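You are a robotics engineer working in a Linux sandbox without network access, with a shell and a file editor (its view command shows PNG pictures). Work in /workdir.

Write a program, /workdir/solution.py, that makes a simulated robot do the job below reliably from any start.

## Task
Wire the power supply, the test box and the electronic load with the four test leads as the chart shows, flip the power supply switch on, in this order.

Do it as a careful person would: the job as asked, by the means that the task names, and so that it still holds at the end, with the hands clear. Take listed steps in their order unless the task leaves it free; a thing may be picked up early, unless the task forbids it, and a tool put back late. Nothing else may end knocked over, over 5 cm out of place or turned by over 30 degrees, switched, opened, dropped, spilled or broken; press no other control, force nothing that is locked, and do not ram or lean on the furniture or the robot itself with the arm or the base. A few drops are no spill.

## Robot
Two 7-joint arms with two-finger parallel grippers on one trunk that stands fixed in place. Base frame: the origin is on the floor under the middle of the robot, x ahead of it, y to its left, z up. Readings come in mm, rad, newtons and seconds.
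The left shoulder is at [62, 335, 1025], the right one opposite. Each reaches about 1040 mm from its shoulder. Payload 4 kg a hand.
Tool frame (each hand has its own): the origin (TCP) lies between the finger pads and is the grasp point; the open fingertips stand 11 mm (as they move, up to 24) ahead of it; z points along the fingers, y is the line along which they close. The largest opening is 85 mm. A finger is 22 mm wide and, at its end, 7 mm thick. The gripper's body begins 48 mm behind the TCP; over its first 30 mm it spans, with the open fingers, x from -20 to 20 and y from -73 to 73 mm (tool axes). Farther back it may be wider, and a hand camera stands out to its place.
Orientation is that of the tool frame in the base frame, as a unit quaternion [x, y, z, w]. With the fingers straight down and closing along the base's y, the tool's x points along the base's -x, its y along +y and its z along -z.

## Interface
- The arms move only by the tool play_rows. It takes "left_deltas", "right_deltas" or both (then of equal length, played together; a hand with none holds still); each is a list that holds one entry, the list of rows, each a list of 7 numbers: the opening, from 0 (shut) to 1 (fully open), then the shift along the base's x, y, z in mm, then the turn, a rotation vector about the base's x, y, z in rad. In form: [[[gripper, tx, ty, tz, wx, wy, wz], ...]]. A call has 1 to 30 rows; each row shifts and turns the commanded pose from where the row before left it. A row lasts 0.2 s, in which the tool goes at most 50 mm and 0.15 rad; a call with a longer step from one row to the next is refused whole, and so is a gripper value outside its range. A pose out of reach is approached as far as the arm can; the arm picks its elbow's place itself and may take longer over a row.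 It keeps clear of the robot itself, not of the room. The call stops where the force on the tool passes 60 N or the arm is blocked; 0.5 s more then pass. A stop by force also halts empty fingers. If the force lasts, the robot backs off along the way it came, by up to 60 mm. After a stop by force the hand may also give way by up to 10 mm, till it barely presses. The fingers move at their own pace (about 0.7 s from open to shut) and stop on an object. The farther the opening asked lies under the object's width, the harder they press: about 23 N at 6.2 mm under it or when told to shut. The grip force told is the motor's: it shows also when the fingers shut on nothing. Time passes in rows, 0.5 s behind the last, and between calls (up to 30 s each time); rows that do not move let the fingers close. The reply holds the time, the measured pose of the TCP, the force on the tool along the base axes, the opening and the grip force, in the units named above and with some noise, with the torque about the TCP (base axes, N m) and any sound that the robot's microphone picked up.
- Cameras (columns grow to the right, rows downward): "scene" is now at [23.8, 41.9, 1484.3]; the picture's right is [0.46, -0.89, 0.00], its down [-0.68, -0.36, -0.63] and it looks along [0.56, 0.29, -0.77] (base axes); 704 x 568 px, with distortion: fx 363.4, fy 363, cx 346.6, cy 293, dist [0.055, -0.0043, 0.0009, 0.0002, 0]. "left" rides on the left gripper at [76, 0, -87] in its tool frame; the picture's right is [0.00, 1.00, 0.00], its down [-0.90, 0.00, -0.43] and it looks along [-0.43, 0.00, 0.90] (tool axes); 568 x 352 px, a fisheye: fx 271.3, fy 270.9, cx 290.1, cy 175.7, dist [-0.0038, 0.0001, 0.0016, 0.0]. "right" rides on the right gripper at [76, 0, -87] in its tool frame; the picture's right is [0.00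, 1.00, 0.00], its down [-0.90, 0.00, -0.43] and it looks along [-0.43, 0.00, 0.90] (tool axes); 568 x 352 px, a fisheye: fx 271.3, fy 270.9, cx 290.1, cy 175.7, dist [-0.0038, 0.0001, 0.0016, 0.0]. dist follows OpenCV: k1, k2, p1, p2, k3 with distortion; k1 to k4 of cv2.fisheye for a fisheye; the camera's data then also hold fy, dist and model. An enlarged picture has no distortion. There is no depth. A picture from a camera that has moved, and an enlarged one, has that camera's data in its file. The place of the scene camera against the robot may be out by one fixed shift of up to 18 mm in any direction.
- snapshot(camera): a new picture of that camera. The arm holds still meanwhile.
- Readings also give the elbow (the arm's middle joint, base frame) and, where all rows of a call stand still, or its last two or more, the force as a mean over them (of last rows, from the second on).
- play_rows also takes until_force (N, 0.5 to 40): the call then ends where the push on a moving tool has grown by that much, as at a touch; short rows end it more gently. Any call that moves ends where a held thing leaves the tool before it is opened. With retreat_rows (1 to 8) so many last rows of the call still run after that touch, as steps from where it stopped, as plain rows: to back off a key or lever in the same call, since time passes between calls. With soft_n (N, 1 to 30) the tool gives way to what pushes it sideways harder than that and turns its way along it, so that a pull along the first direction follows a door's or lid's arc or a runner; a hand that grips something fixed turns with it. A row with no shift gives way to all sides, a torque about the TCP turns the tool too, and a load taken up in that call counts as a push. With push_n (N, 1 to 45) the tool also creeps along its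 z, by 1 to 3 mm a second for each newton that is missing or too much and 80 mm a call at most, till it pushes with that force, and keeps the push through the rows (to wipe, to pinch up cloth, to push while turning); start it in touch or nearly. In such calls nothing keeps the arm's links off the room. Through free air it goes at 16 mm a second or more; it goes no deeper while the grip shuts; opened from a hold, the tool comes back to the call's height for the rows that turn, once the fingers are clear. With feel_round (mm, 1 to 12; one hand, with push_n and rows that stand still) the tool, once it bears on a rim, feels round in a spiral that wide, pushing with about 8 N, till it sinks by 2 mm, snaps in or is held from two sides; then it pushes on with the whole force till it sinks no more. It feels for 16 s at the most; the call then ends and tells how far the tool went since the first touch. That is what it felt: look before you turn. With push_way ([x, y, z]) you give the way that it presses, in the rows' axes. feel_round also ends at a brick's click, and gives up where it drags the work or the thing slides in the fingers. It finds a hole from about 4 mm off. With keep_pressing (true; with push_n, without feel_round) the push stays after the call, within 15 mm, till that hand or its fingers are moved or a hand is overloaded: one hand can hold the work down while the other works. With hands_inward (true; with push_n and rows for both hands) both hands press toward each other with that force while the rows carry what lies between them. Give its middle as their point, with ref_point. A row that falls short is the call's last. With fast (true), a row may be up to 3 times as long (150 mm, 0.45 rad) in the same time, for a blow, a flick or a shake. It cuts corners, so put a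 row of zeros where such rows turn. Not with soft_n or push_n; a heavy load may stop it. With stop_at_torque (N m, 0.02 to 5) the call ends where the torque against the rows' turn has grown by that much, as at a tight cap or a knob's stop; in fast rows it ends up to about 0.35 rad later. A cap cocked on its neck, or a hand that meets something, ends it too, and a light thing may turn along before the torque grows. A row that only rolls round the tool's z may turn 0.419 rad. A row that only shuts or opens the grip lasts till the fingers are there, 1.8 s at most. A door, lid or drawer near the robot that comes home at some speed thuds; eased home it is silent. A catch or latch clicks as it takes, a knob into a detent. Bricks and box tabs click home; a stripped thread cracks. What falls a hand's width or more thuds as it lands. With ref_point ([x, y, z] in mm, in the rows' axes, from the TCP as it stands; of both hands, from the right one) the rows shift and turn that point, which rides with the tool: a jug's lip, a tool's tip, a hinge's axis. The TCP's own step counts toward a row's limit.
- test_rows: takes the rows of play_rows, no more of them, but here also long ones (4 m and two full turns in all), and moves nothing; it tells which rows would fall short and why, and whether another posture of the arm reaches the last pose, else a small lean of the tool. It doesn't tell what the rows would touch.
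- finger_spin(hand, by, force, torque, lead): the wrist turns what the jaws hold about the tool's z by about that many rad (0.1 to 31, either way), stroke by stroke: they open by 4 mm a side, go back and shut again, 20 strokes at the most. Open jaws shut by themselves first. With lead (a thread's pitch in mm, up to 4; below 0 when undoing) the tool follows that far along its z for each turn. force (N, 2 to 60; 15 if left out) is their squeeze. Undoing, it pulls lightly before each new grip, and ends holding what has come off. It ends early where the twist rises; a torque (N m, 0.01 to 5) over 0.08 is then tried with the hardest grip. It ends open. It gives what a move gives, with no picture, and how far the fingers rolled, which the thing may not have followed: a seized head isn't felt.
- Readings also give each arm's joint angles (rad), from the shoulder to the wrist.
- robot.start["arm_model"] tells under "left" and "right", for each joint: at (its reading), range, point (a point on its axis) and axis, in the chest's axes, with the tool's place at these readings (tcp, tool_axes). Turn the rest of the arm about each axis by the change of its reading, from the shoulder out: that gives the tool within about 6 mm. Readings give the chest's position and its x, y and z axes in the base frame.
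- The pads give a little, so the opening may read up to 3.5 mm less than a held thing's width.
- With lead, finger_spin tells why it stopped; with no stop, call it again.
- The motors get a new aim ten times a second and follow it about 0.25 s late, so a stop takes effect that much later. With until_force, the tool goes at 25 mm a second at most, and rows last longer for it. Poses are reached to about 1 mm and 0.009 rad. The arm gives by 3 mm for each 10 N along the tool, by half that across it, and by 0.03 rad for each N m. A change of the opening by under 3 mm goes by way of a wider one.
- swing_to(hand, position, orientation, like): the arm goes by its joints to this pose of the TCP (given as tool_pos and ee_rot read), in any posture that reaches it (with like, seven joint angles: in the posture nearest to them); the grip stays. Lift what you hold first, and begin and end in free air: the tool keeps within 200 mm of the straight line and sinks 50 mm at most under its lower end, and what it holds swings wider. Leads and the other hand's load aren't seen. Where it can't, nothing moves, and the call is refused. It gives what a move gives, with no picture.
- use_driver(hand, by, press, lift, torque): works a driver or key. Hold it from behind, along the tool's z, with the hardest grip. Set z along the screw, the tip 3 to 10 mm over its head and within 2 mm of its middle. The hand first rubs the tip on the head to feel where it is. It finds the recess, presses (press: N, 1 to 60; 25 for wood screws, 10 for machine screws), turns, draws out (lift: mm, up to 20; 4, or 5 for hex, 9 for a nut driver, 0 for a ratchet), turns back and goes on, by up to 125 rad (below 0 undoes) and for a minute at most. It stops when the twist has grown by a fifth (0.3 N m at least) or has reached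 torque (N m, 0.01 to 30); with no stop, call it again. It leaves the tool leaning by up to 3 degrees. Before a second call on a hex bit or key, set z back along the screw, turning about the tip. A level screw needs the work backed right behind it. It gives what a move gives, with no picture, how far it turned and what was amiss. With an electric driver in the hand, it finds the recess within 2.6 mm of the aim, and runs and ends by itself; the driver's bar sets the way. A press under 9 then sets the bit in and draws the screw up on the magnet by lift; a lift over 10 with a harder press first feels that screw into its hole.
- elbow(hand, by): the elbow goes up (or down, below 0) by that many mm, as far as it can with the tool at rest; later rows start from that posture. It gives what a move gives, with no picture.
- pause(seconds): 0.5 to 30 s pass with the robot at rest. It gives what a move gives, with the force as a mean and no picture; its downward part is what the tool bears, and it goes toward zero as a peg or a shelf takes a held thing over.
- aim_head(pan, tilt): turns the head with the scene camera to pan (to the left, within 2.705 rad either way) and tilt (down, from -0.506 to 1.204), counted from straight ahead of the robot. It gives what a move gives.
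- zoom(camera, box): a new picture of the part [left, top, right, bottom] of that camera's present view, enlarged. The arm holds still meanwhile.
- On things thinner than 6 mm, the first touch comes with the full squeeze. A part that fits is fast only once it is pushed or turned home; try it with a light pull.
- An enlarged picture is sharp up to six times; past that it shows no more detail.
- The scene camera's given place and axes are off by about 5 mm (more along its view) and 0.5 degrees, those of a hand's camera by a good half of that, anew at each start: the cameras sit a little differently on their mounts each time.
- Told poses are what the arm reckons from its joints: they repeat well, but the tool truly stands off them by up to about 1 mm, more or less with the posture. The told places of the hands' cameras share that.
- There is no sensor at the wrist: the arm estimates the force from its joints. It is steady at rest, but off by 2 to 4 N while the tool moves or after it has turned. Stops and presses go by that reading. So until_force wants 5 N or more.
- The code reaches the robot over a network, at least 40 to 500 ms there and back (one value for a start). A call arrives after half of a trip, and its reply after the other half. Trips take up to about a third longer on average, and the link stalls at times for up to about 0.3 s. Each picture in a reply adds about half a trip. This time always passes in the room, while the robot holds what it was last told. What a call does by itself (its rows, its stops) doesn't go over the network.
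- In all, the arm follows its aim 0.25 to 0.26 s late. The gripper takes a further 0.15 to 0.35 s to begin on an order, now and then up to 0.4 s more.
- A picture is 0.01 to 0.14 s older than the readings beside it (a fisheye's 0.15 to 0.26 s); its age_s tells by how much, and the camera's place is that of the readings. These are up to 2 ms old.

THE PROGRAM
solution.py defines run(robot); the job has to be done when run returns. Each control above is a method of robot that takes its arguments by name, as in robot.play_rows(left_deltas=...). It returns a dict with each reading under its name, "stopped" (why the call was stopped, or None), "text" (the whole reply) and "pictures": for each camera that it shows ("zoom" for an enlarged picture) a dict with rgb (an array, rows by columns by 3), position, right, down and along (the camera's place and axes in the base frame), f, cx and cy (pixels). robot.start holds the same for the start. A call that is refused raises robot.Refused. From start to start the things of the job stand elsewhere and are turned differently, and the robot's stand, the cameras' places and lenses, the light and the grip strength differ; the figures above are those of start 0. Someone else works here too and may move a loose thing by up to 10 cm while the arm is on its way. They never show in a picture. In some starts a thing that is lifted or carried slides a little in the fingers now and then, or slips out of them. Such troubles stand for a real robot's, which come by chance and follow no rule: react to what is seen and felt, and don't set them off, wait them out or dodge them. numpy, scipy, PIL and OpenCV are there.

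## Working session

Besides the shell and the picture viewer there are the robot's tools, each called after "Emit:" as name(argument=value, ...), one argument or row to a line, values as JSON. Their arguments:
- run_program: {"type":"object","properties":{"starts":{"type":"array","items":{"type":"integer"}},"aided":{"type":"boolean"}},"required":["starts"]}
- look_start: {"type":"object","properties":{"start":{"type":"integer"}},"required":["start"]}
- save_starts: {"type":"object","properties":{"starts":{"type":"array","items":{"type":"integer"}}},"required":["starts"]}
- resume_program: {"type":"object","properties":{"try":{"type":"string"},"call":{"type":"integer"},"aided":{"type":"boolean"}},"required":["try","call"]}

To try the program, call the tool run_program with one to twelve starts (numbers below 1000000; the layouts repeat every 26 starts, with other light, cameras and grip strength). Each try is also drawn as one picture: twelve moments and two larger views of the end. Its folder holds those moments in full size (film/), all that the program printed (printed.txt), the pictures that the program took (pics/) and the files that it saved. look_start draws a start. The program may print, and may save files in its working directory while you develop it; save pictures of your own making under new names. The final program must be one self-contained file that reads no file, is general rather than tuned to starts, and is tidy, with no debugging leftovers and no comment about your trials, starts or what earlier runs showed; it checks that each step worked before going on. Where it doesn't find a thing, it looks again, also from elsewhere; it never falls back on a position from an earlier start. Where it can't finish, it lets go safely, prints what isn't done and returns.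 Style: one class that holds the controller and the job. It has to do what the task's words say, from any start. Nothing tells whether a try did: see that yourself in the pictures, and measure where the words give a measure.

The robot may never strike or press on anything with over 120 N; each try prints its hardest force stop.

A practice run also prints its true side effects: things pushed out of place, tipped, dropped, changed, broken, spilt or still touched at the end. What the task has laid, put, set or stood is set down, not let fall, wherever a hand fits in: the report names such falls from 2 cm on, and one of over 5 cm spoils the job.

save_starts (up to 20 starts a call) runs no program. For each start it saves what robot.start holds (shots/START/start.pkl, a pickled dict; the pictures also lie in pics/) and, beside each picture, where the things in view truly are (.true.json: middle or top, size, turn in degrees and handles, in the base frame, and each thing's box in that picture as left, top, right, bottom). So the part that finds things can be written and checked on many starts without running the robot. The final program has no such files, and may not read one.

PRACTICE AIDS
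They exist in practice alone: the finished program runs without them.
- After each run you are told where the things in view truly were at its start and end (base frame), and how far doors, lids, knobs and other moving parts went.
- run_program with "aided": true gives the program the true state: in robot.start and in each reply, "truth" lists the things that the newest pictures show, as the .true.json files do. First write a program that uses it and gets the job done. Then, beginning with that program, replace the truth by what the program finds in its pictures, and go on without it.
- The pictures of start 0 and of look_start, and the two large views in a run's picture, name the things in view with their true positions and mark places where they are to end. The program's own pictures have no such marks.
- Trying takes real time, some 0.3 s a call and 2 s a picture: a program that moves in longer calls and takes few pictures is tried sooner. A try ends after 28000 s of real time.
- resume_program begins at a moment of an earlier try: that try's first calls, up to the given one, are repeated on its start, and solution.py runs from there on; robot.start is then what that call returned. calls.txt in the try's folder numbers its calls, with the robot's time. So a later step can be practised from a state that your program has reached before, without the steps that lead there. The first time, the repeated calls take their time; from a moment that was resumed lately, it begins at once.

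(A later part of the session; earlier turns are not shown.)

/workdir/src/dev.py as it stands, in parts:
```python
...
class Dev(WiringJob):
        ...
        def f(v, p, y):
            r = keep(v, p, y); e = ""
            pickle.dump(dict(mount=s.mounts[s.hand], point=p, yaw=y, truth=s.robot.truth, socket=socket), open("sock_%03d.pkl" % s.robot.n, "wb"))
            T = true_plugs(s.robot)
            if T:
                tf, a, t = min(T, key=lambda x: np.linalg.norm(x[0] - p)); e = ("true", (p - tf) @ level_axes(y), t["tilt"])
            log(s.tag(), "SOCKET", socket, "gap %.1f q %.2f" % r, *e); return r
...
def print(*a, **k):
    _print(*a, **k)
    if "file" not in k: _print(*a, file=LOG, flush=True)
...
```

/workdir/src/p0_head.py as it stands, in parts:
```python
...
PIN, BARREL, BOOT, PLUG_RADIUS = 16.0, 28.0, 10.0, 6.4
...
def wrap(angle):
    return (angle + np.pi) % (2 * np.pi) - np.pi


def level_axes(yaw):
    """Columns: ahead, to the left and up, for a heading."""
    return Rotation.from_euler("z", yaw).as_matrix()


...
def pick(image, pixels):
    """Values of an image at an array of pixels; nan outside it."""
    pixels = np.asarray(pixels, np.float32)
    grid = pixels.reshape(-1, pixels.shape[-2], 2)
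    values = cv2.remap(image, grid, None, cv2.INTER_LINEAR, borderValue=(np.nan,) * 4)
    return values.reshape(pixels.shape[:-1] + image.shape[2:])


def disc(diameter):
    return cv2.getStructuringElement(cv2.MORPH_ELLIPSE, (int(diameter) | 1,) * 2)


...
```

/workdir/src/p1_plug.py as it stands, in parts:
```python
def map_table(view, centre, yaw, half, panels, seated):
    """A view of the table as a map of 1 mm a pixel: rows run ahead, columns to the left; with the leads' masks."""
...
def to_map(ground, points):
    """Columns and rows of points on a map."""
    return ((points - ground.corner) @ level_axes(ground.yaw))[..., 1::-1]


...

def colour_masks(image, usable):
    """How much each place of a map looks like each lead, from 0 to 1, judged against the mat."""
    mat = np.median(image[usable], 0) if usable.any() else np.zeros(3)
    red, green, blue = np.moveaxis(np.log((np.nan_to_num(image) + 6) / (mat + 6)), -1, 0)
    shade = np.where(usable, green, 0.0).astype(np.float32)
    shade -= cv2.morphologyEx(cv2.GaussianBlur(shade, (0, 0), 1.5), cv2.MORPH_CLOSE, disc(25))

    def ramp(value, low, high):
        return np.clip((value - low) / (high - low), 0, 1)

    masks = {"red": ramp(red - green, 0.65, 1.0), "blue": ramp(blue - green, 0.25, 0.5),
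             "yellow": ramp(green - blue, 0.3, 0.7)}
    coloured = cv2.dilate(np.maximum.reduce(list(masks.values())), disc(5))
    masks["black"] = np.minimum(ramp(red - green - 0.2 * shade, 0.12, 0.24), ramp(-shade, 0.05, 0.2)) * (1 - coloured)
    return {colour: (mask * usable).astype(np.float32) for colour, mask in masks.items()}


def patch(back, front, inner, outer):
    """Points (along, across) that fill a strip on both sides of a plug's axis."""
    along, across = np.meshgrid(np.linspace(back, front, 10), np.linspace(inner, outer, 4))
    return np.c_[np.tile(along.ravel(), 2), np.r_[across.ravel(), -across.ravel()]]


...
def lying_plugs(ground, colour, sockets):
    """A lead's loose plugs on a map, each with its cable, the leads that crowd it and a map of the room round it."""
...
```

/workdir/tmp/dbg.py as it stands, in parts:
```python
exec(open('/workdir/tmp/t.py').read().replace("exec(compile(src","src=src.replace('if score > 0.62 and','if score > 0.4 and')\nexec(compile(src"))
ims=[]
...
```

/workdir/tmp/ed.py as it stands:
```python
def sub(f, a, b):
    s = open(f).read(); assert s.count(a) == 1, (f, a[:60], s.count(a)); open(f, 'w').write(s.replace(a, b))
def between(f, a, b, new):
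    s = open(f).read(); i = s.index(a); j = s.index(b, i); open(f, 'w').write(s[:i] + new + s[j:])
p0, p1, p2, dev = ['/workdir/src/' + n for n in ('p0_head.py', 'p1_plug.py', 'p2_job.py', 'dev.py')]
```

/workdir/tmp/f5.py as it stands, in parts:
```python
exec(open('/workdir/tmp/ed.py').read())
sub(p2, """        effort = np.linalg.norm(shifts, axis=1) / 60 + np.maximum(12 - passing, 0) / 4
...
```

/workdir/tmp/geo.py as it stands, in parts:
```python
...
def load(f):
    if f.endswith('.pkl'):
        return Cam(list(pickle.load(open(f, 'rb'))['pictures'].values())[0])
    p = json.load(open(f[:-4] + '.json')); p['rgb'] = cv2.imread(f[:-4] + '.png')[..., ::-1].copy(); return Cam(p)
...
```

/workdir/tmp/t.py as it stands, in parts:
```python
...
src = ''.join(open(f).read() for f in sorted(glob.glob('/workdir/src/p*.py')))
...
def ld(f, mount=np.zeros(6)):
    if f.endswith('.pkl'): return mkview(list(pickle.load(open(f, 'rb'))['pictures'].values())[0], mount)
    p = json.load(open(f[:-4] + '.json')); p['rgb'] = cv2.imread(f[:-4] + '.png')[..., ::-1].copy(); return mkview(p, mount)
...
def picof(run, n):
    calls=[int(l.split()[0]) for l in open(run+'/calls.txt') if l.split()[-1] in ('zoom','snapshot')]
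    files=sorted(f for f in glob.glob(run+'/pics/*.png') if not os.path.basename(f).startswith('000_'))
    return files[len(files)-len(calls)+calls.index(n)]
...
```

View /workdir/tmp/a.png

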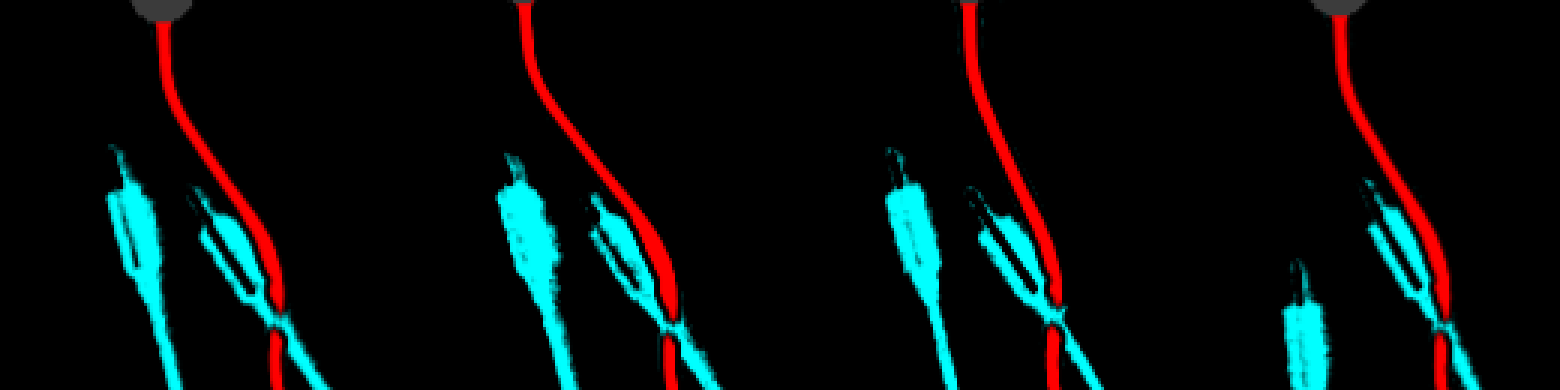

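```bash
cd /workdir && cat > tmp/blk.py <<'EOF'
exec(open('/workdir/tmp/t.py').read())
import multiprocessing as mp
old=colour_masks
s=src[src.index('def colour_masks'):src.index('def patch')].replace('def colour_masks','def new').replace("ramp(-shade, 0.05, 0.2))","cv2.morphologyEx(ramp(-shade, 0.05, 0.2), cv2.MORPH_CLOSE, disc(7)))")
exec(s)
def one(f):
    global colour_masks
    r=os.path.dirname(f); d=pickle.load(open(f,'rb'))
    if 'black' not in d['colours']: return []
    try: v=ld(picof(r,int(f[-7:-4])),d['mount'])
    except Exception: return []
    T=[]
    for t in d['truth']:
        if t['name']=='black plug' and t['centre'][2]<760:
            a=np.radians(t['yaw']+90); T.append((np.array(t['centre'])+11*np.array([np.cos(a),np.sin(a),0]),a))
    out=[]
    for k,fn in enumerate((old,new)):
        colour_masks=fn
        g=map_table(v,d['centre'],d['yaw'],d['half'],d['panels'],d['seated'])
        P=lying_plugs(g,'black',[1,3]); used=set()
        for i,(p,a) in enumerate(T):
            axes=level_axes(a); vis=np.nan_to_num(pick(g.usable.astype(np.float32),to_map(g,p+patch(-BARREL-5,5,0,8)@axes[:,:2].T))).mean()>0.95
            m=[q for q in P if np.linalg.norm((q.front-p)[:2])<9 and abs(wrap(q.yaw-a))<0.4]
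            used|={id(q) for q in m}
            if vis: out.append((k,'T',f[14:],i,m[0].score if m else 0,*(((m[0].front-p)@axes)[:2] if m else (0,0)),sum(m[0].clutter.values()) if m else 0))
        out+=[(k,'F',f[14:],0,q.score,0,0,sum(q.clutter.values())) for q in P if id(q) not in used]
    return out
F=sorted(glob.glob('/workdir/runs/02*_*/see_*.pkl')+glob.glob('/workdir/runs/019_*/see_*.pkl'))
with mp.Pool(os.cpu_count()) as p: R=sum(p.map(one,F),[])
for k in (0,1):
    t=np.array([r[4:] for r in R if r[0]==k and r[1]=='T']); f=[r for r in R if r[0]==k and r[1]=='F']; ok=t[:,0]>0
    print(k,len(t),'miss',(~ok).sum(),'score',np.percentile(t[ok,0],[2,10,50]),'err',t[ok,1:3].mean(0),t[ok,1:3].std(0),'hemmed',(t[:,3]>5).sum(),'false',len(f),sorted(round(r[4],2) for r in f)[-8:],'false free',sum(r[7]<5 for r in f))
    print([ (r[2][:12],r[2][-7:-4]) for r in R if r[0]==k and r[1]=='T' and r[4]==0][:30])
EOF
nproc; time python3 tmp/blk.py
```

```text
2
0 391 miss 56 score [0.74 0.77 0.87] err [ 0.11 -0.49] [1.13 0.94] hemmed 70 false 101 [np.float64(0.88), np.float64(0.88), np.float64(0.88), np.float64(0.88), np.float64(0.89), np.float64(0.89), np.float64(0.9), np.float64(0.9)] false free 30
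[('020_start113', '083'), ('020_start113', '109'), ('020_start113', '122'), ('020_start113', '130'), ('020_start113', '143'), ('020_start113', '156'), ('020_start113', '169'), ('020_start113', '217'), ('021_start113', '114'), ('021_start113', '127'), ('021_start113', '140'), ('021_start113', '153'), ('021_start113', '221'), ('021_start113', '223'), ('021_start113', '225'), ('021_start113', '264'), ('021_start113', '309'), ('021_start113', '346'), ('021_start113', '352'), ('021_start113', '358'), ('021_start113', '364'), ('021_start113', '414'), ('021_start113', '446'), ('021_start113', '584'), ('021_start113', '586'), ('021_start113', '595'), ('021_start113', '597'), ('021_start113', '606'), ('021_start113', '608'), ('021_start113', '617')]
1 391 miss 46 score [0.68 0.75 0.86] err [ 0.17 -0.56] [1.22 0.98] hemmed 80 false 105 [np.float64(0.87), np.float64(0.87), np.float64(0.87), np.float64(0.87), np.float64(0.87), np.float64(0.88), np.float64(0.89), np.float64(0.89)] false free 39
[('020_start113', '083'), ('020_start113', '109'), ('020_start113', '122'), ('020_start113', '130'), ('020_start113', '143'), ('020_start113', '156'), ('020_start113', '169'), ('020_start113', '217'), ('021_start113', '114'), ('021_start113', '127'), ('021_start113', '140'), ('021_start113', '153'), ('021_start113', '221'), ('021_start113', '223'), ('021_start113', '225'), ('021_start113', '264'), ('021_start113', '309'), ('021_start113', '346'), ('021_start113', '352'), ('021_start113', '358'), ('021_start113', '364'), ('021_start113', '414'), ('021_start113', '446'), ('021_start113', '584'), ('021_start113', '586'), ('021_start113', '595'), ('021_start113', '597'), ('021_start113', '606'), ('021_start113', '608'), ('021_start113', '617')]
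real	2m1.386s
user	3m50.611s
sys	0m10.194s
```

```bash
cd /workdir && sed -i "s#F=sorted(glob.glob('/workdir/runs/02\*_\*/see_\*.pkl')#F=sorted(glob.glob('/workdir/runs/02[023]_*/see_*.pkl')#" tmp/blk.py && cat >> tmp/blk.py <<'EOF'
    print('FALSE',[(r[2][:3]+r[2][9:12],r[2][-7:-4],round(float(r[4]),2),round(float(r[7]))) for r in f])
EOF
python3 tmp/blk.py | sed 's/np.float64//g; s/_start/_/g' | tr -d "'"
```

```text
0 350 miss 20 score [0.75 0.77 0.87] err [ 0.12 -0.49] [1.12 0.95] hemmed 65 false 39 [(0.84), (0.84), (0.86), (0.87), (0.88), (0.88), (0.89), (0.9)] false free 12
[(020_113, 083), (020_113, 109), (020_113, 122), (020_113, 130), (020_113, 143), (020_113, 156), (020_113, 169), (020_113, 217), (022_139, 082), (022_150, 077), (023_139, 104), (023_139, 106), (023_139, 110), (023_139, 119), (023_139, 127), (023_139, 129), (023_139, 133), (023_139, 152), (023_139, 154), (023_139, 158)]
FALSE [(019108, 081, 0.63, 8), (019114, 109, 0.63, 10), (019116, 136, 0.62, 8), (019126, 121, 0.64, 7), (020113, 083, 0.9, 0), (020113, 109, 0.88, 3), (020113, 122, 0.86, 2), (020113, 130, 0.87, 1), (020113, 143, 0.88, 5), (020113, 156, 0.89, 6), (020113, 169, 0.84, 7), (020113, 182, 0.81, 8), (020113, 204, 0.79, 6), (020113, 217, 0.81, 7), (020113, 230, 0.78, 8), (020113, 243, 0.79, 3), (020113, 243, 0.64, 9), (020113, 256, 0.8, 4), (020113, 269, 0.8, 4), (020113, 269, 0.62, 12), (020113, 282, 0.84, 5), (020113, 304, 0.78, 3), (020113, 304, 0.64, 12), (020113, 317, 0.81, 4), (020113, 317, 0.64, 12), (020113, 330, 0.81, 5), (020113, 330, 0.64, 13), (020113, 343, 0.67, 12), (020113, 355, 0.66, 11), (020113, 367, 0.65, 13), (020113, 379, 0.65, 14), (020113, 391, 0.65, 12), (020115, 080, 0.64, 10), (020120, 105, 0.63, 8), (022141, 080, 0.66, 10), (022149, 108, 0.62, 8), (022150, 135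, 0.63, 7), (022156, 081, 0.62, 9), (023139, 084, 0.67, 39)]
1 350 miss 10 score [0.68 0.75 0.86] err [ 0.18 -0.56] [1.21 0.98] hemmed 75 false 41 [(0.83), (0.83), (0.86), (0.86), (0.87), (0.87), (0.88), (0.89)] false free 12
[(020_113, 083), (020_113, 109), (020_113, 122), (020_113, 130), (020_113, 143), (020_113, 156), (020_113, 169), (020_113, 217), (022_139, 082), (022_150, 077)]
FALSE [(019108, 081, 0.63, 8), (019110, 081, 0.62, 11), (019114, 109, 0.63, 10), (019116, 136, 0.62, 8), (019126, 121, 0.63, 10), (020113, 083, 0.89, 0), (020113, 109, 0.87, 3), (020113, 122, 0.86, 2), (020113, 130, 0.86, 1), (020113, 143, 0.87, 5), (020113, 156, 0.88, 6), (020113, 169, 0.83, 7), (020113, 182, 0.81, 8), (020113, 204, 0.79, 6), (020113, 217, 0.8, 7), (020113, 230, 0.77, 8), (020113, 243, 0.78, 3), (020113, 243, 0.64, 9), (020113, 256, 0.79, 4), (020113, 269, 0.79, 4), (020113, 269, 0.62, 12), (020113, 282, 0.83, 5), (020113, 304, 0.77, 3), (020113, 304, 0.64, 12), (020113, 317, 0.79, 4), (020113, 317, 0.64, 12), (020113, 330, 0.79, 5), (020113, 330, 0.64, 13), (020113, 343, 0.67, 12), (020113, 355, 0.66, 11), (020113, 367, 0.65, 13), (020113, 379, 0.65, 14), (020113, 391, 0.65, 13), (020115, 027, 0.62, 10), (020115, 080, 0.64, 10), (020120, 105, 0.63, 8), (022139, 171, 0.62, 53), (022141, 080, 0.66, 10), (022149, 108, 0.62, 8), (022150, 135, 0.63, 8), (023139, 084, 0.67, 40)]
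```

```bash
cd /workdir && cat > tmp/f6.py <<'EOF'
exec(open('/workdir/tmp/ed.py').read())
sub(p1, """    masks["black"] = np.minimum(ramp(red - green - 0.2 * shade, 0.12, 0.24), ramp(-shade, 0.05, 0.2)) * (1 - coloured)
""", """    dark = cv2.morphologyEx(ramp(-shade, 0.05, 0.2), cv2.MORPH_CLOSE, disc(7))  # closed over a barrel's gleam
    masks["black"] = np.minimum(ramp(red - green - 0.2 * shade, 0.12, 0.24), dark) * (1 - coloured)
""")
EOF
python3 tmp/f6.py; sed -i 's/^RESUME = .*/RESUME = []/' src/dev.py && ./build.sh dev; for r in runs/019_* runs/020_* runs/022_*; do n=${r##*start}; echo -n "L$((n%26)):$(grep -c DRAW $r/log.txt)/$(grep -c 'Looking\|Trying' $r/log.txt) "; done
```

```text
1393 solution.py
L1:0/0 L2:0/0 L4:0/0 L6:0/0 L7:0/0 L10:0/0 L11:17/0 L12:2/0 L13:0/0 L20:7/0 L22:0/0 L0:0/0 L3:0/0 L5:0/0 L8:0/0 L9:22/6 L11:2/0 L14:0/0 L15:0/0 L16:0/0 L17:1/0 L18:0/0 L20:4/1 L0:0/0 L3:0/0 L7:2/0 L9:49/6 L11:0/0 L13:0/0 L19:1/0 L20:3/0 L21:0/0 L23:0/0 L24:1/0 L25:2/1 L0:2/0 
```

Emit:
run_program(
  starts=[165,176,167,159,177,182,160,180,169,173,174,191],
  aided=true,
)

```text
start 165: the program ran to its end; ended at 629 s after 369 calls; force stops 0; side effects: none; picture: runs/024_start165/film.png
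truly, at the start (base frame, mm): black test lead middle [493.0, 147.0, 744.0]; black plug middle [591.0, 192.0, 746.0], turned -81.0 degrees; black plug middle [602.0, 132.0, 747.0], turned -83.0 degrees; red test lead middle [502.0, 84.0, 744.0]; red plug middle [609.0, 45.0, 746.0], turned -124.0 degrees; red plug middle [565.0, 1.0, 746.0], turned -126.0 degrees; blue test lead middle [478.0, -86.0, 743.0]; blue plug middle [577.0, -46.0, 746.0], turned -85.0 degrees; blue plug middle [586.0, -108.0, 746.0], turned -85.0 degrees; yellow test lead middle [406.0, -198.0, 742.0]; yellow plug middle [507.0, -151.0, 746.0], turned -81.0 degrees; yellow plug middle [511.0, -213.0, 746.0], turned -81.0 degrees; power supply switch middle [676.0, 217.0, 782.0], turned to -12.0 degrees (shut -12.0, open 12.0); new tip middle [535.0, 355.0, 783.0], turned -90.0 degrees; burnt tip middle [615.0, 355.0, 783.0], turned -90.0 degrees; tip stand middle [575.0, 355.0, 751.0], turned 0.0 degrees
truly, at the end (base frame, mm): black test lead middle [565.0, 83.0, 766.0]; black plug middle [669.0, 143.0, 782.0], turned -89.0 degrees; black plug middle [662.0, 22.0, 782.0], turned -88.0 degrees; red test lead middle [568.0, 114.0, 760.0]; red plug middle [668.0, 183.0, 782.0], turned -89.0 degrees; red plug middle [661.0, 56.0, 782.0], turned -88.0 degrees; blue test lead middle [577.0, -163.0, 763.0]; blue plug middle [668.0, -114.0, 782.0], turned -87.0 degrees; blue plug middle [688.0, -194.0, 782.0], turned -91.0 degrees; yellow test lead middle [581.0, -165.0, 762.0]; yellow plug middle [667.0, -80.0, 782.0], turned -87.0 degrees; yellow plug middle [688.0, -234.0, 782.0], turned -91.0 degrees; power supply switch middle [676.0, 217.0, 782.0], turned to 12.0 degrees (shut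 -12.0, open 12.0); sleeve nut middle [490.0, 450.0, 747.0], turned -90.0 degrees; tip sleeve middle [490.0, 520.0, 760.0], turned -90.0 degrees; new tip middle [535.0, 355.0, 783.0], turned -90.0 degrees
truly, parts that move: power supply switch turns from -12 (shut) to 12 (open) degrees: -12 at the start, -12 to 12 on the way, 12 at the end
end [#369 t629 l] [0, 1, 2, 3, 6, 7, 8, 9] real 1129

start 176: the program ran to its end; ended at 540 s after 322 calls; force stops 0; side effects: none; picture: runs/024_start176/film.png
truly, at the start (base frame, mm): black test lead middle [514.0, 214.0, 744.0]; black plug middle [619.0, 241.0, 746.0], turned -92.0 degrees; black plug middle [618.0, 180.0, 746.0], turned -90.0 degrees; red test lead middle [526.0, 145.0, 744.0]; red plug middle [638.0, 128.0, 746.0], turned -112.0 degrees; red plug middle [605.0, 75.0, 746.0], turned -115.0 degrees; blue test lead middle [469.0, -115.0, 743.0]; blue plug middle [558.0, -56.0, 746.0], turned -74.0 degrees; blue plug middle [579.0, -115.0, 746.0], turned -74.0 degrees; yellow test lead middle [440.0, -261.0, 743.0]; yellow plug middle [525.0, -187.0, 746.0], turned -65.0 degrees; yellow plug middle [545.0, -246.0, 746.0], turned -65.0 degrees; power supply switch middle [690.0, 227.0, 782.0], turned to -12.0 degrees (shut -12.0, open 12.0); new tip middle [535.0, 355.0, 783.0], turned -90.0 degrees; burnt tip middle [615.0, 355.0, 783.0], turned -90.0 degrees; tip stand middle [575.0, 355.0, 751.0], turned 0.0 degrees
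truly, at the end (base frame, mm): black test lead middle [579.0, 93.0, 765.0]; black plug middle [688.0, 152.0, 782.0], turned -85.0 degrees; black plug middle [669.0, 26.0, 782.0], turned -90.0 degrees; red test lead middle [578.0, 127.0, 763.0]; red plug middle [684.0, 191.0, 782.0], turned -85.0 degrees; red plug middle [669.0, 60.0, 782.0], turned -90.0 degrees; blue test lead middle [568.0, -156.0, 762.0]; blue plug middle [669.0, -110.0, 782.0], turned -90.0 degrees; blue plug middle [669.0, -196.0, 782.0], turned -90.0 degrees; yellow test lead middle [573.0, -156.0, 763.0]; yellow plug middle [669.0, -76.0, 782.0], turned -90.0 degrees; yellow plug middle [669.0, -236.0, 782.0], turned -90.0 degrees; power supply switch middle [690.0, 226.0, 782.0], turned to 12.0 degrees (shut -12.0, open 12.0); new tip middle [535.0, 355.0, 783.0], turned -90.0 degrees; sleeve nut middle [490.0, 450.0, 747.0], turned -90.0 degrees; tip sleeve middle [490.0, 520.0, 760.0], turned -90.0 degrees
truly, parts that move: power supply switch turns from -12 (shut) to 12 (open) degrees: -12 at the start, -12 to 12 on the way, 12 at the end
end [#322 t540 l] [0, 1, 2, 3, 6, 7, 8, 9] real 977

start 167: the program ran to its end; ended at 506 s after 286 calls; force stops 0; side effects: none; picture: runs/024_start167/film.png
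truly, at the start (base frame, mm): black test lead middle [463.0, 213.0, 743.0]; black plug middle [565.0, 243.0, 746.0], turned -91.0 degrees; black plug middle [570.0, 181.0, 746.0], turned -91.0 degrees; red test lead middle [459.0, 49.0, 743.0]; red plug middle [571.0, 54.0, 746.0], turned -103.0 degrees; red plug middle [549.0, -5.0, 746.0], turned -103.0 degrees; blue test lead middle [366.0, -65.0, 742.0]; blue plug middle [468.0, -33.0, 746.0], turned -90.0 degrees; blue plug middle [472.0, -95.0, 746.0], turned -90.0 degrees; yellow test lead middle [432.0, -301.0, 743.0]; yellow plug middle [503.0, -214.0, 746.0], turned -55.0 degrees; yellow plug middle [533.0, -269.0, 746.0], turned -55.0 degrees; power supply switch middle [628.0, 220.0, 782.0], turned to -12.0 degrees (shut -12.0, open 12.0); new tip middle [485.0, 355.0, 783.0], turned -90.0 degrees; burnt tip middle [565.0, 355.0, 783.0], turned -90.0 degrees; tip stand middle [525.0, 355.0, 751.0], turned 0.0 degrees
truly, at the end (base frame, mm): black test lead middle [519.0, 88.0, 762.0]; black plug middle [619.0, 146.0, 782.0], turned -90.0 degrees; black plug middle [619.0, 26.0, 782.0], turned -90.0 degrees; red test lead middle [519.0, 121.0, 764.0]; red plug middle [618.0, 186.0, 782.0], turned -90.0 degrees; red plug middle [619.0, 60.0, 782.0], turned -90.0 degrees; blue test lead middle [524.0, -162.0, 763.0]; blue plug middle [618.0, -110.0, 782.0], turned -90.0 degrees; blue plug middle [632.0, -202.0, 782.0], turned -89.0 degrees; yellow test lead middle [531.0, -166.0, 763.0]; yellow plug middle [619.0, -76.0, 782.0], turned -90.0 degrees; yellow plug middle [633.0, -242.0, 782.0], turned -89.0 degrees; power supply switch middle [628.0, 220.0, 782.0], turned to 12.0 degrees (shut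 -12.0, open 12.0); new tip middle [485.0, 355.0, 783.0], turned -90.0 degrees; sleeve nut middle [440.0, 450.0, 747.0], turned -90.0 degrees; tip sleeve middle [440.0, 520.0, 760.0], turned -90.0 degrees
truly, parts that move: power supply switch turns from -12 (shut) to 12 (open) degrees: -12 at the start, -12 to 12 on the way, 12 at the end
end [#286 t506 l] [0, 1, 2, 3, 6, 7, 8, 9] real 917

start 159: the program ran to its end; ended at 417 s after 298 calls; force stops 0; side effects: none; picture: runs/024_start159/film.png
truly, at the start (base frame, mm): black test lead middle [443.0, 320.0, 743.0]; black plug middle [549.0, 307.0, 746.0], turned -114.0 degrees; black plug middle [529.0, 248.0, 746.0], turned -114.0 degrees; red test lead middle [473.0, 199.0, 743.0]; red plug middle [586.0, 201.0, 746.0], turned -104.0 degrees; red plug middle [563.0, 143.0, 746.0], turned -104.0 degrees; blue test lead middle [447.0, 25.0, 743.0]; blue plug middle [552.0, 39.0, 746.0], turned -99.0 degrees; blue plug middle [546.0, -22.0, 746.0], turned -99.0 degrees; yellow test lead middle [440.0, -125.0, 743.0]; yellow plug middle [549.0, -99.0, 746.0], turned -93.0 degrees; yellow plug middle [540.0, -161.0, 746.0], turned -93.0 degrees; power supply switch middle [640.0, 317.0, 782.0], turned to -12.0 degrees (shut -12.0, open 12.0); new tip middle [485.0, 455.0, 783.0], turned -90.0 degrees; burnt tip middle [565.0, 455.0, 783.0], turned -90.0 degrees; tip stand middle [525.0, 455.0, 751.0], turned 0.0 degrees
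truly, at the end (base frame, mm): black test lead middle [529.0, 189.0, 763.0]; black plug middle [636.0, 242.0, 782.0], turned -86.0 degrees; black plug middle [619.0, 126.0, 782.0], turned -90.0 degrees; red test lead middle [528.0, 207.0, 768.0]; red plug middle [634.0, 282.0, 782.0], turned -86.0 degrees; red plug middle [619.0, 160.0, 782.0], turned -90.0 degrees; blue test lead middle [521.0, -56.0, 762.0]; blue plug middle [619.0, -10.0, 782.0], turned -90.0 degrees; blue plug middle [625.0, -105.0, 782.0], turned -90.0 degrees; yellow test lead middle [526.0, -63.0, 766.0]; yellow plug middle [619.0, 24.0, 782.0], turned -90.0 degrees; yellow plug middle [625.0, -145.0, 782.0], turned -90.0 degrees; power supply switch middle [641.0, 316.0, 782.0], turned to 12.0 degrees (shut -12.0, open 12.0); new tip middle [485.0, 455.0, 783.0], turned -90.0 degrees; screw terminal middle [490.0, -475.0, 757.0], turned 90.0 degrees; burnt tip middle [565.0, 455.0, 783.0], turned -90.0 degrees
truly, parts that move: power supply switch turns from -12 (shut) to 12 (open) degrees: -12 at the start, -12 to 12 on the way, 12 at the end
end [#298 t417 l] [0, 1, 2, 3, 6, 7, 8, 9] real 795

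start 177: the program ran to its end; ended at 387 s after 284 calls; force stops 0; side effects: none; picture: runs/024_start177/film.png
truly, at the start (base frame, mm): black test lead middle [504.0, 203.0, 743.0]; black plug middle [607.0, 228.0, 746.0], turned -93.0 degrees; black plug middle [610.0, 166.0, 746.0], turned -93.0 degrees; red test lead middle [507.0, 19.0, 743.0]; red plug middle [603.0, 77.0, 746.0], turned -74.0 degrees; red plug middle [612.0, 15.0, 746.0], turned -74.0 degrees; blue test lead middle [420.0, -91.0, 742.0]; blue plug middle [511.0, -35.0, 746.0], turned -76.0 degrees; blue plug middle [530.0, -94.0, 746.0], turned -76.0 degrees; yellow test lead middle [497.0, -199.0, 743.0]; yellow plug middle [605.0, -170.0, 746.0], turned -91.0 degrees; yellow plug middle [598.0, -232.0, 746.0], turned -91.0 degrees; power supply switch middle [694.0, 221.0, 782.0], turned to -12.0 degrees (shut -12.0, open 12.0); electronic load middle [750.0, -222.0, 792.0], turned -90.0 degrees; new tip middle [535.0, 355.0, 783.0], turned -90.0 degrees; burnt tip middle [615.0, 355.0, 783.0], turned -90.0 degrees
truly, at the end (base frame, mm): black test lead middle [583.0, 101.0, 765.0]; black plug middle [692.0, 146.0, 782.0], turned -84.0 degrees; black plug middle [669.0, 26.0, 782.0], turned -90.0 degrees; red test lead middle [581.0, 114.0, 763.0]; red plug middle [689.0, 186.0, 782.0], turned -83.0 degrees; red plug middle [669.0, 60.0, 782.0], turned -90.0 degrees; blue test lead middle [568.0, -153.0, 763.0]; blue plug middle [669.0, -110.0, 782.0], turned -90.0 degrees; blue plug middle [669.0, -196.0, 782.0], turned -90.0 degrees; yellow test lead middle [573.0, -159.0, 764.0]; yellow plug middle [669.0, -76.0, 782.0], turned -90.0 degrees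; yellow plug middle [669.0, -236.0, 782.0], turned -90.0 degrees; power supply switch middle [694.0, 220.0, 782.0], turned to 12.0 degrees (shut -12.0, open 12.0); new tip middle [535.0, 355.0, 783.0], turned -90.0 degrees; sleeve nut middle [490.0, 450.0, 747.0], turned -90.0 degrees; tip sleeve middle [490.0, 520.0, 760.0], turned -90.0 degrees
truly, parts that move: power supply switch turns from -12 (shut) to 12 (open) degrees: -12 at the start, -12 to 12 on the way, 12 at the end
end [#284 t387 l] [0, 1, 2, 3, 6, 7, 8, 9] real 727

start 182: the program ran to its end; ended at 15 s after 12 calls; force stops 0; side effects: none; picture: runs/024_start182/film.png
truly, at the start (base frame, mm): black test lead middle [412.0, 473.0, 743.0]; black plug middle [423.0, 579.0, 746.0], turned -23.0 degrees; black plug middle [482.0, 560.0, 746.0], turned -23.0 degrees; red test lead middle [452.0, 348.0, 744.0]; red plug middle [496.0, 449.0, 746.0], turned -35.0 degrees; red plug middle [542.0, 407.0, 746.0], turned -42.0 degrees; blue test lead middle [475.0, 292.0, 744.0]; blue plug middle [557.0, 359.0, 747.0], turned -68.0 degrees; blue plug middle [586.0, 302.0, 746.0], turned -69.0 degrees; yellow test lead middle [686.0, 175.0, 743.0]; yellow plug middle [710.0, 284.0, 746.0], turned -28.0 degrees; yellow plug middle [762.0, 249.0, 746.0], turned -28.0 degrees; power supply switch middle [473.0, 649.0, 782.0], turned to -12.0 degrees (shut -12.0, open 12.0); power supply middle [559.0, 664.0, 792.0], turned -46.0 degrees; test box middle [693.0, 516.0, 801.0], turned -45.0 degrees; burnt tip middle [325.0, 686.0, 783.0], turned -45.0 degrees
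truly, at the end (base frame, mm): black test lead middle [412.0, 473.0, 743.0]; black plug middle [423.0, 579.0, 746.0], turned -23.0 degrees; black plug middle [482.0, 560.0, 746.0], turned -23.0 degrees; red test lead middle [452.0, 348.0, 744.0]; red plug middle [496.0, 449.0, 746.0], turned -35.0 degrees; red plug middle [542.0, 407.0, 746.0], turned -42.0 degrees; blue test lead middle [475.0, 292.0, 744.0]; blue plug middle [557.0, 359.0, 747.0], turned -68.0 degrees; blue plug middle [586.0, 302.0, 746.0], turned -69.0 degrees; yellow test lead middle [686.0, 175.0, 743.0]; yellow plug middle [710.0, 284.0, 746.0], turned -28.0 degrees; yellow plug middle [762.0, 249.0, 746.0], turned -28.0 degrees; power supply switch middle [473.0, 649.0, 782.0], turned to -12.0 degrees (shut -12.0, open 12.0); new tip middle [269.0, 629.0, 783.0], turned -45.0 degrees; burnt tip middle [325.0, 686.0, 783.0], turned -45.0 degrees; sleeve nut middle [170.0, 665.0, 747.0], turned -45.0 degrees
truly, parts that move: power supply switch turns from -12 (shut) to 12 (open) degrees: -12 at the start, -12 to -12 on the way, -12 at the end
Not done: it found no way there; nothing moved. The supply is not switched on. Sockets without their plug: supply +, supply -, box IN+, box IN-, box B+, box B-, load -, load +.
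end [#11 t15 l] [] real 27

start 160: the program ran to its end; ended at 389 s after 286 calls; force stops 0; side effects: none; picture: runs/024_start160/film.png
truly, at the start (base frame, mm): black test lead middle [490.0, 123.0, 743.0]; black plug middle [587.0, 166.0, 746.0], turned -84.0 degrees; black plug middle [600.0, 105.0, 746.0], turned -84.0 degrees; red test lead middle [528.0, 31.0, 743.0]; red plug middle [638.0, 56.0, 746.0], turned -93.0 degrees; red plug middle [627.0, -5.0, 746.0], turned -93.0 degrees; blue test lead middle [495.0, -147.0, 743.0]; blue plug middle [567.0, -68.0, 746.0], turned -59.0 degrees; blue plug middle [602.0, -119.0, 746.0], turned -59.0 degrees; yellow test lead middle [467.0, -234.0, 743.0]; yellow plug middle [576.0, -208.0, 746.0], turned -92.0 degrees; yellow plug middle [567.0, -269.0, 746.0], turned -92.0 degrees; power supply switch middle [676.0, 222.0, 782.0], turned to -12.0 degrees (shut -12.0, open 12.0); new tip middle [535.0, 355.0, 783.0], turned -90.0 degrees; burnt tip middle [615.0, 355.0, 783.0], turned -90.0 degrees; tip stand middle [575.0, 355.0, 751.0], turned 0.0 degrees
truly, at the end (base frame, mm): black test lead middle [579.0, 96.0, 763.0]; black plug middle [667.0, 148.0, 782.0], turned -91.0 degrees; black plug middle [690.0, 33.0, 782.0], turned -94.0 degrees; red test lead middle [582.0, 110.0, 766.0]; red plug middle [667.0, 188.0, 782.0], turned -90.0 degrees; red plug middle [692.0, 67.0, 782.0], turned -94.0 degrees; blue test lead middle [574.0, -146.0, 762.0]; blue plug middle [681.0, -103.0, 782.0], turned -94.0 degrees; blue plug middle [669.0, -196.0, 782.0], turned -90.0 degrees; yellow test lead middle [581.0, -150.0, 764.0]; yellow plug middle [683.0, -69.0, 782.0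], turned -94.0 degrees; yellow plug middle [669.0, -236.0, 782.0], turned -90.0 degrees; power supply switch middle [676.0, 221.0, 782.0], turned to 12.0 degrees (shut -12.0, open 12.0); new tip middle [535.0, 355.0, 783.0], turned -90.0 degrees; sleeve nut middle [490.0, 450.0, 747.0], turned -90.0 degrees; tip sleeve middle [490.0, 520.0, 760.0], turned -90.0 degrees
truly, parts that move: power supply switch turns from -12 (shut) to 12 (open) degrees: -12 at the start, -12 to 12 on the way, 12 at the end
end [#286 t389 l] [0, 1, 2, 3, 6, 7, 8, 9] real 777

start 180: the program ran to its end; ended at 444 s after 286 calls; force stops 0; side effects: none; picture: runs/024_start180/film.png
truly, at the start (base frame, mm): black test lead middle [471.0, 140.0, 743.0]; black plug middle [576.0, 126.0, 746.0], turned -115.0 degrees; black plug middle [556.0, 67.0, 746.0], turned -115.0 degrees; red test lead middle [462.0, 19.0, 743.0]; red plug middle [574.0, 5.0, 746.0], turned -113.0 degrees; red plug middle [542.0, -49.0, 746.0], turned -113.0 degrees; blue test lead middle [434.0, -172.0, 743.0]; blue plug middle [521.0, -109.0, 746.0], turned -71.0 degrees; blue plug middle [545.0, -167.0, 746.0], turned -71.0 degrees; yellow test lead middle [484.0, -285.0, 743.0]; yellow plug middle [571.0, -215.0, 746.0], turned -67.0 degrees; yellow plug middle [590.0, -275.0, 746.0], turned -67.0 degrees; power supply switch middle [640.0, 176.0, 782.0], turned to -12.0 degrees (shut -12.0, open 12.0); new tip middle [485.0, 305.0, 783.0], turned -90.0 degrees; burnt tip middle [565.0, 305.0, 783.0], turned -90.0 degrees; tip stand middle [525.0, 305.0, 751.0], turned 0.0 degrees
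truly, at the end (base frame, mm): black test lead middle [526.0, 56.0, 763.0]; black plug middle [627.0, 103.0, 782.0], turned -93.0 degrees; black plug middle [619.0, -24.0, 782.0], turned -90.0 degrees; red test lead middle [525.0, 72.0, 765.0]; red plug middle [629.0, 143.0, 782.0], turned -93.0 degrees; red plug middle [619.0, 10.0, 782.0], turned -90.0 degrees; blue test lead middle [527.0, -211.0, 763.0]; blue plug middle [619.0, -160.0, 782.0], turned -90.0 degrees; blue plug middle [636.0, -248.0, 782.0], turned -88.0 degrees; yellow test lead middle [533.0, -215.0, 765.0]; yellow plug middle [619.0, -126.0, 782.0], turned -90.0 degrees; yellow plug middle [637.0, -288.0, 782.0], turned -88.0 degrees; power supply switch middle [640.0, 176.0, 782.0], turned to 12.0 degrees (shut -12.0, open 12.0); tip sleeve middle [440.0, 470.0, 760.0], turned -90.0 degrees; sleeve nut middle [440.0, 400.0, 747.0], turned -90.0 degrees; new tip middle [485.0, 305.0, 783.0], turned -90.0 degrees
truly, parts that move: power supply switch turns from -12 (shut) to 12 (open) degrees: -12 at the start, -12 to 12 on the way, 12 at the end
end [#286 t444 l] [0, 1, 2, 3, 6, 7, 8, 9] real 833

start 169: the program ran to its end; ended at 423 s after 281 calls; force stops 0; side effects: none; picture: runs/024_start169/film.png
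truly, at the start (base frame, mm): black test lead middle [495.0, 231.0, 743.0]; black plug middle [593.0, 273.0, 746.0], turned -84.0 degrees; black plug middle [605.0, 212.0, 746.0], turned -84.0 degrees; red test lead middle [519.0, 124.0, 743.0]; red plug middle [625.0, 161.0, 746.0], turned -86.0 degrees; red plug middle [621.0, 99.0, 746.0], turned -86.0 degrees; blue test lead middle [506.0, -51.0, 743.0]; blue plug middle [582.0, 25.0, 746.0], turned -62.0 degrees; blue plug middle [614.0, -29.0, 746.0], turned -62.0 degrees; yellow test lead middle [434.0, -95.0, 744.0]; yellow plug middle [542.0, -119.0, 747.0], turned -113.0 degrees; yellow plug middle [511.0, -169.0, 746.0], turned -121.0 degrees; power supply switch middle [692.0, 278.0, 782.0], turned to -12.0 degrees (shut -12.0, open 12.0); new tip middle [535.0, 405.0, 783.0], turned -90.0 degrees; burnt tip middle [615.0, 405.0, 783.0], turned -90.0 degrees; tip stand middle [575.0, 405.0, 751.0], turned 0.0 degrees
truly, at the end (base frame, mm): black test lead middle [576.0, 156.0, 765.0]; black plug middle [678.0, 204.0, 782.0], turned -94.0 degrees; black plug middle [669.0, 76.0, 782.0], turned -90.0 degrees; red test lead middle [577.0, 171.0, 763.0]; red plug middle [681.0, 244.0, 782.0], turned -94.0 degrees; red plug middle [669.0, 110.0, 782.0], turned -90.0 degrees; blue test lead middle [577.0, -107.0, 763.0]; blue plug middle [669.0, -60.0, 782.0], turned -90.0 degrees; blue plug middle [687.0, -146.0, 782.0], turned -93.0 degrees; yellow test lead middle [581.0, -111.0, 764.0]; yellow plug middle [669.0, -26.0, 782.0], turned -90.0 degrees; yellow plug middle [684.0, -186.0, 782.0], turned -93.0 degrees; power supply switch middle [692.0, 277.0, 782.0], turned to 11.9 degrees (shut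 -12.0, open 12.0); new tip middle [535.0, 405.0, 783.0], turned -90.0 degrees; sleeve nut middle [490.0, 500.0, 747.0], turned -90.0 degrees; tip sleeve middle [490.0, 570.0, 760.0], turned -90.0 degrees
truly, parts that move: power supply switch turns from -12 (shut) to 12 (open) degrees: -12 at the start, -12 to 12 on the way, 11.9 at the end
end [#281 t423 l] [0, 1, 2, 3, 6, 7, 8, 9] real 767

start 173: the program ran to its end; ended at 500 s after 323 calls; force stops 0; side effects: none; picture: runs/024_start173/film.png
truly, at the start (base frame, mm): black test lead middle [498.0, 281.0, 743.0]; black plug middle [600.0, 252.0, 746.0], turned -123.0 degrees; black plug middle [572.0, 197.0, 746.0], turned -123.0 degrees; red test lead middle [469.0, 60.0, 743.0]; red plug middle [549.0, 132.0, 746.0], turned -56.0 degrees; red plug middle [577.0, 76.0, 746.0], turned -56.0 degrees; blue test lead middle [414.0, -17.0, 742.0]; blue plug middle [514.0, 21.0, 746.0], turned -86.0 degrees; blue plug middle [522.0, -41.0, 746.0], turned -86.0 degrees; yellow test lead middle [499.0, -144.0, 743.0]; yellow plug middle [608.0, -169.0, 746.0], turned -119.0 degrees; yellow plug middle [573.0, -220.0, 746.0], turned -119.0 degrees; power supply switch middle [678.0, 271.0, 782.0], turned to -12.0 degrees (shut -12.0, open 12.0); new tip middle [535.0, 405.0, 783.0], turned -90.0 degrees; burnt tip middle [615.0, 405.0, 783.0], turned -90.0 degrees; tip stand middle [575.0, 405.0, 751.0], turned 0.0 degrees
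truly, at the end (base frame, mm): black test lead middle [583.0, 141.0, 764.0]; black plug middle [669.0, 196.0, 782.0], turned -90.0 degrees; black plug middle [693.0, 72.0, 782.0], turned -90.0 degrees; red test lead middle [583.0, 158.0, 763.0]; red plug middle [669.0, 236.0, 782.0], turned -90.0 degrees; red plug middle [693.0, 106.0, 782.0], turned -90.0 degrees; blue test lead middle [580.0, -96.0, 764.0]; blue plug middle [694.0, -64.0, 782.0], turned -90.0 degrees; blue plug middle [668.0, -146.0, 782.0], turned -90.0 degrees; yellow test lead middle [586.0, -102.0, 762.0]; yellow plug middle [694.0, -30.0, 782.0], turned -90.0 degrees; yellow plug middle [669.0, -186.0, 782.0], turned -90.0 degrees; power supply switch middle [678.0, 270.0, 782.0], turned to 12.0 degrees (shut -12.0, open 12.0); new tip middle [535.0, 405.0, 783.0], turned -90.0 degrees; sleeve nut middle [490.0, 500.0, 747.0], turned -90.0 degrees; tip sleeve middle [490.0, 570.0, 760.0], turned -90.0 degrees
truly, parts that move: power supply switch turns from -12 (shut) to 12 (open) degrees: -12 at the start, -12 to 12 on the way, 12 at the end
Looking again: the black plug does not lie free where it was seen.
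end [#323 t500 l] [0, 1, 2, 3, 6, 7, 8, 9] real 882

start 174: the program ran to its end; ended at 13 s after 12 calls; force stops 0; side effects: none; picture: runs/024_start174/film.png
truly, at the start (base frame, mm): black test lead middle [460.0, 187.0, 743.0]; black plug middle [550.0, 244.0, 746.0], turned -75.0 degrees; black plug middle [572.0, 186.0, 746.0], turned -75.0 degrees; red test lead middle [458.0, 95.0, 743.0]; red plug middle [568.0, 119.0, 746.0], turned -93.0 degrees; red plug middle [557.0, 57.0, 746.0], turned -93.0 degrees; blue test lead middle [442.0, 18.0, 743.0]; blue plug middle [548.0, 11.0, 746.0], turned -111.0 degrees; blue plug middle [530.0, -48.0, 746.0], turned -111.0 degrees; yellow test lead middle [391.0, -130.0, 743.0]; yellow plug middle [501.0, -149.0, 746.0], turned -116.0 degrees; yellow plug middle [469.0, -203.0, 746.0], turned -116.0 degrees; power supply switch middle [627.0, 273.0, 782.0], turned to -12.0 degrees (shut -12.0, open 12.0); new tip middle [485.0, 405.0, 783.0], turned -90.0 degrees; electronic load middle [700.0, -172.0, 792.0], turned -90.0 degrees; burnt tip middle [565.0, 405.0, 783.0], turned -90.0 degrees
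truly, at the end (base frame, mm): black test lead middle [460.0, 187.0, 743.0]; black plug middle [550.0, 244.0, 746.0], turned -75.0 degrees; black plug middle [572.0, 186.0, 746.0], turned -75.0 degrees; red test lead middle [458.0, 95.0, 743.0]; red plug middle [568.0, 119.0, 746.0], turned -93.0 degrees; red plug middle [557.0, 57.0, 746.0], turned -93.0 degrees; blue test lead middle [442.0, 18.0, 743.0]; blue plug middle [548.0, 11.0, 746.0], turned -111.0 degrees; blue plug middle [530.0, -48.0, 746.0], turned -111.0 degrees; yellow test lead middle [391.0, -130.0, 743.0]; yellow plug middle [501.0, -149.0, 746.0], turned -116.0 degrees; yellow plug middle [469.0, -203.0, 746.0], turned -116.0 degrees; power supply switch middle [627.0, 273.0, 782.0], turned to -12.0 degrees (shut -12.0, open 12.0); new tip middle [485.0, 405.0, 783.0], turned -90.0 degrees; sleeve nut middle [440.0, 500.0, 747.0], turned -90.0 degrees; burnt tip middle [565.0, 405.0, 783.0], turned -90.0 degrees
truly, parts that move: power supply switch turns from -12 (shut) to 12 (open) degrees: -12 at the start, -12 to -12 on the way, -12 at the end
Not done: it found no way there; nothing moved. The supply is not switched on. Sockets without their plug: supply +, supply -, box IN+, box IN-, box B+, box B-, load -, load +.
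end [#11 t13 l] [] real 19

start 191: the program ran to its end; ended at 572 s after 377 calls; force stops 0; side effects: none; picture: runs/024_start191/film.png
truly, at the start (base frame, mm): black test lead middle [493.0, 147.0, 744.0]; black plug middle [591.0, 191.0, 746.0], turned -81.0 degrees; black plug middle [602.0, 132.0, 747.0], turned -83.0 degrees; red test lead middle [502.0, 84.0, 744.0]; red plug middle [609.0, 45.0, 746.0], turned -124.0 degrees; red plug middle [565.0, 1.0, 746.0], turned -126.0 degrees; blue test lead middle [478.0, -86.0, 743.0]; blue plug middle [577.0, -47.0, 746.0], turned -85.0 degrees; blue plug middle [586.0, -108.0, 746.0], turned -85.0 degrees; yellow test lead middle [406.0, -198.0, 742.0]; yellow plug middle [507.0, -151.0, 746.0], turned -81.0 degrees; yellow plug middle [511.0, -213.0, 746.0], turned -81.0 degrees; power supply switch middle [676.0, 217.0, 782.0], turned to -12.0 degrees (shut -12.0, open 12.0); new tip middle [535.0, 355.0, 783.0], turned -90.0 degrees; burnt tip middle [615.0, 355.0, 783.0], turned -90.0 degrees; tip stand middle [575.0, 355.0, 751.0], turned 0.0 degrees
truly, at the end (base frame, mm): black test lead middle [565.0, 80.0, 766.0]; black plug middle [669.0, 143.0, 782.0], turned -89.0 degrees; black plug middle [662.0, 21.0, 782.0], turned -88.0 degrees; red test lead middle [568.0, 114.0, 760.0]; red plug middle [668.0, 183.0, 782.0], turned -89.0 degrees; red plug middle [661.0, 55.0, 782.0], turned -88.0 degrees; blue test lead middle [577.0, -163.0, 764.0]; blue plug middle [668.0, -114.0, 782.0], turned -88.0 degrees; blue plug middle [689.0, -195.0, 782.0], turned -92.0 degrees; yellow test lead middle [581.0, -164.0, 762.0]; yellow plug middle [667.0, -80.0, 782.0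], turned -87.0 degrees; yellow plug middle [688.0, -235.0, 782.0], turned -91.0 degrees; power supply switch middle [676.0, 216.0, 782.0], turned to 12.0 degrees (shut -12.0, open 12.0); sleeve nut middle [490.0, 450.0, 747.0], turned -90.0 degrees; tip sleeve middle [490.0, 520.0, 760.0], turned -90.0 degrees; new tip middle [535.0, 355.0, 783.0], turned -90.0 degrees
truly, parts that move: power supply switch turns from -12 (shut) to 12 (open) degrees: -12 at the start, -12 to 12 on the way, 12 at the end
end [#377 t572 l] [0, 1, 2, 3, 6, 7, 8, 9] real 1060
```

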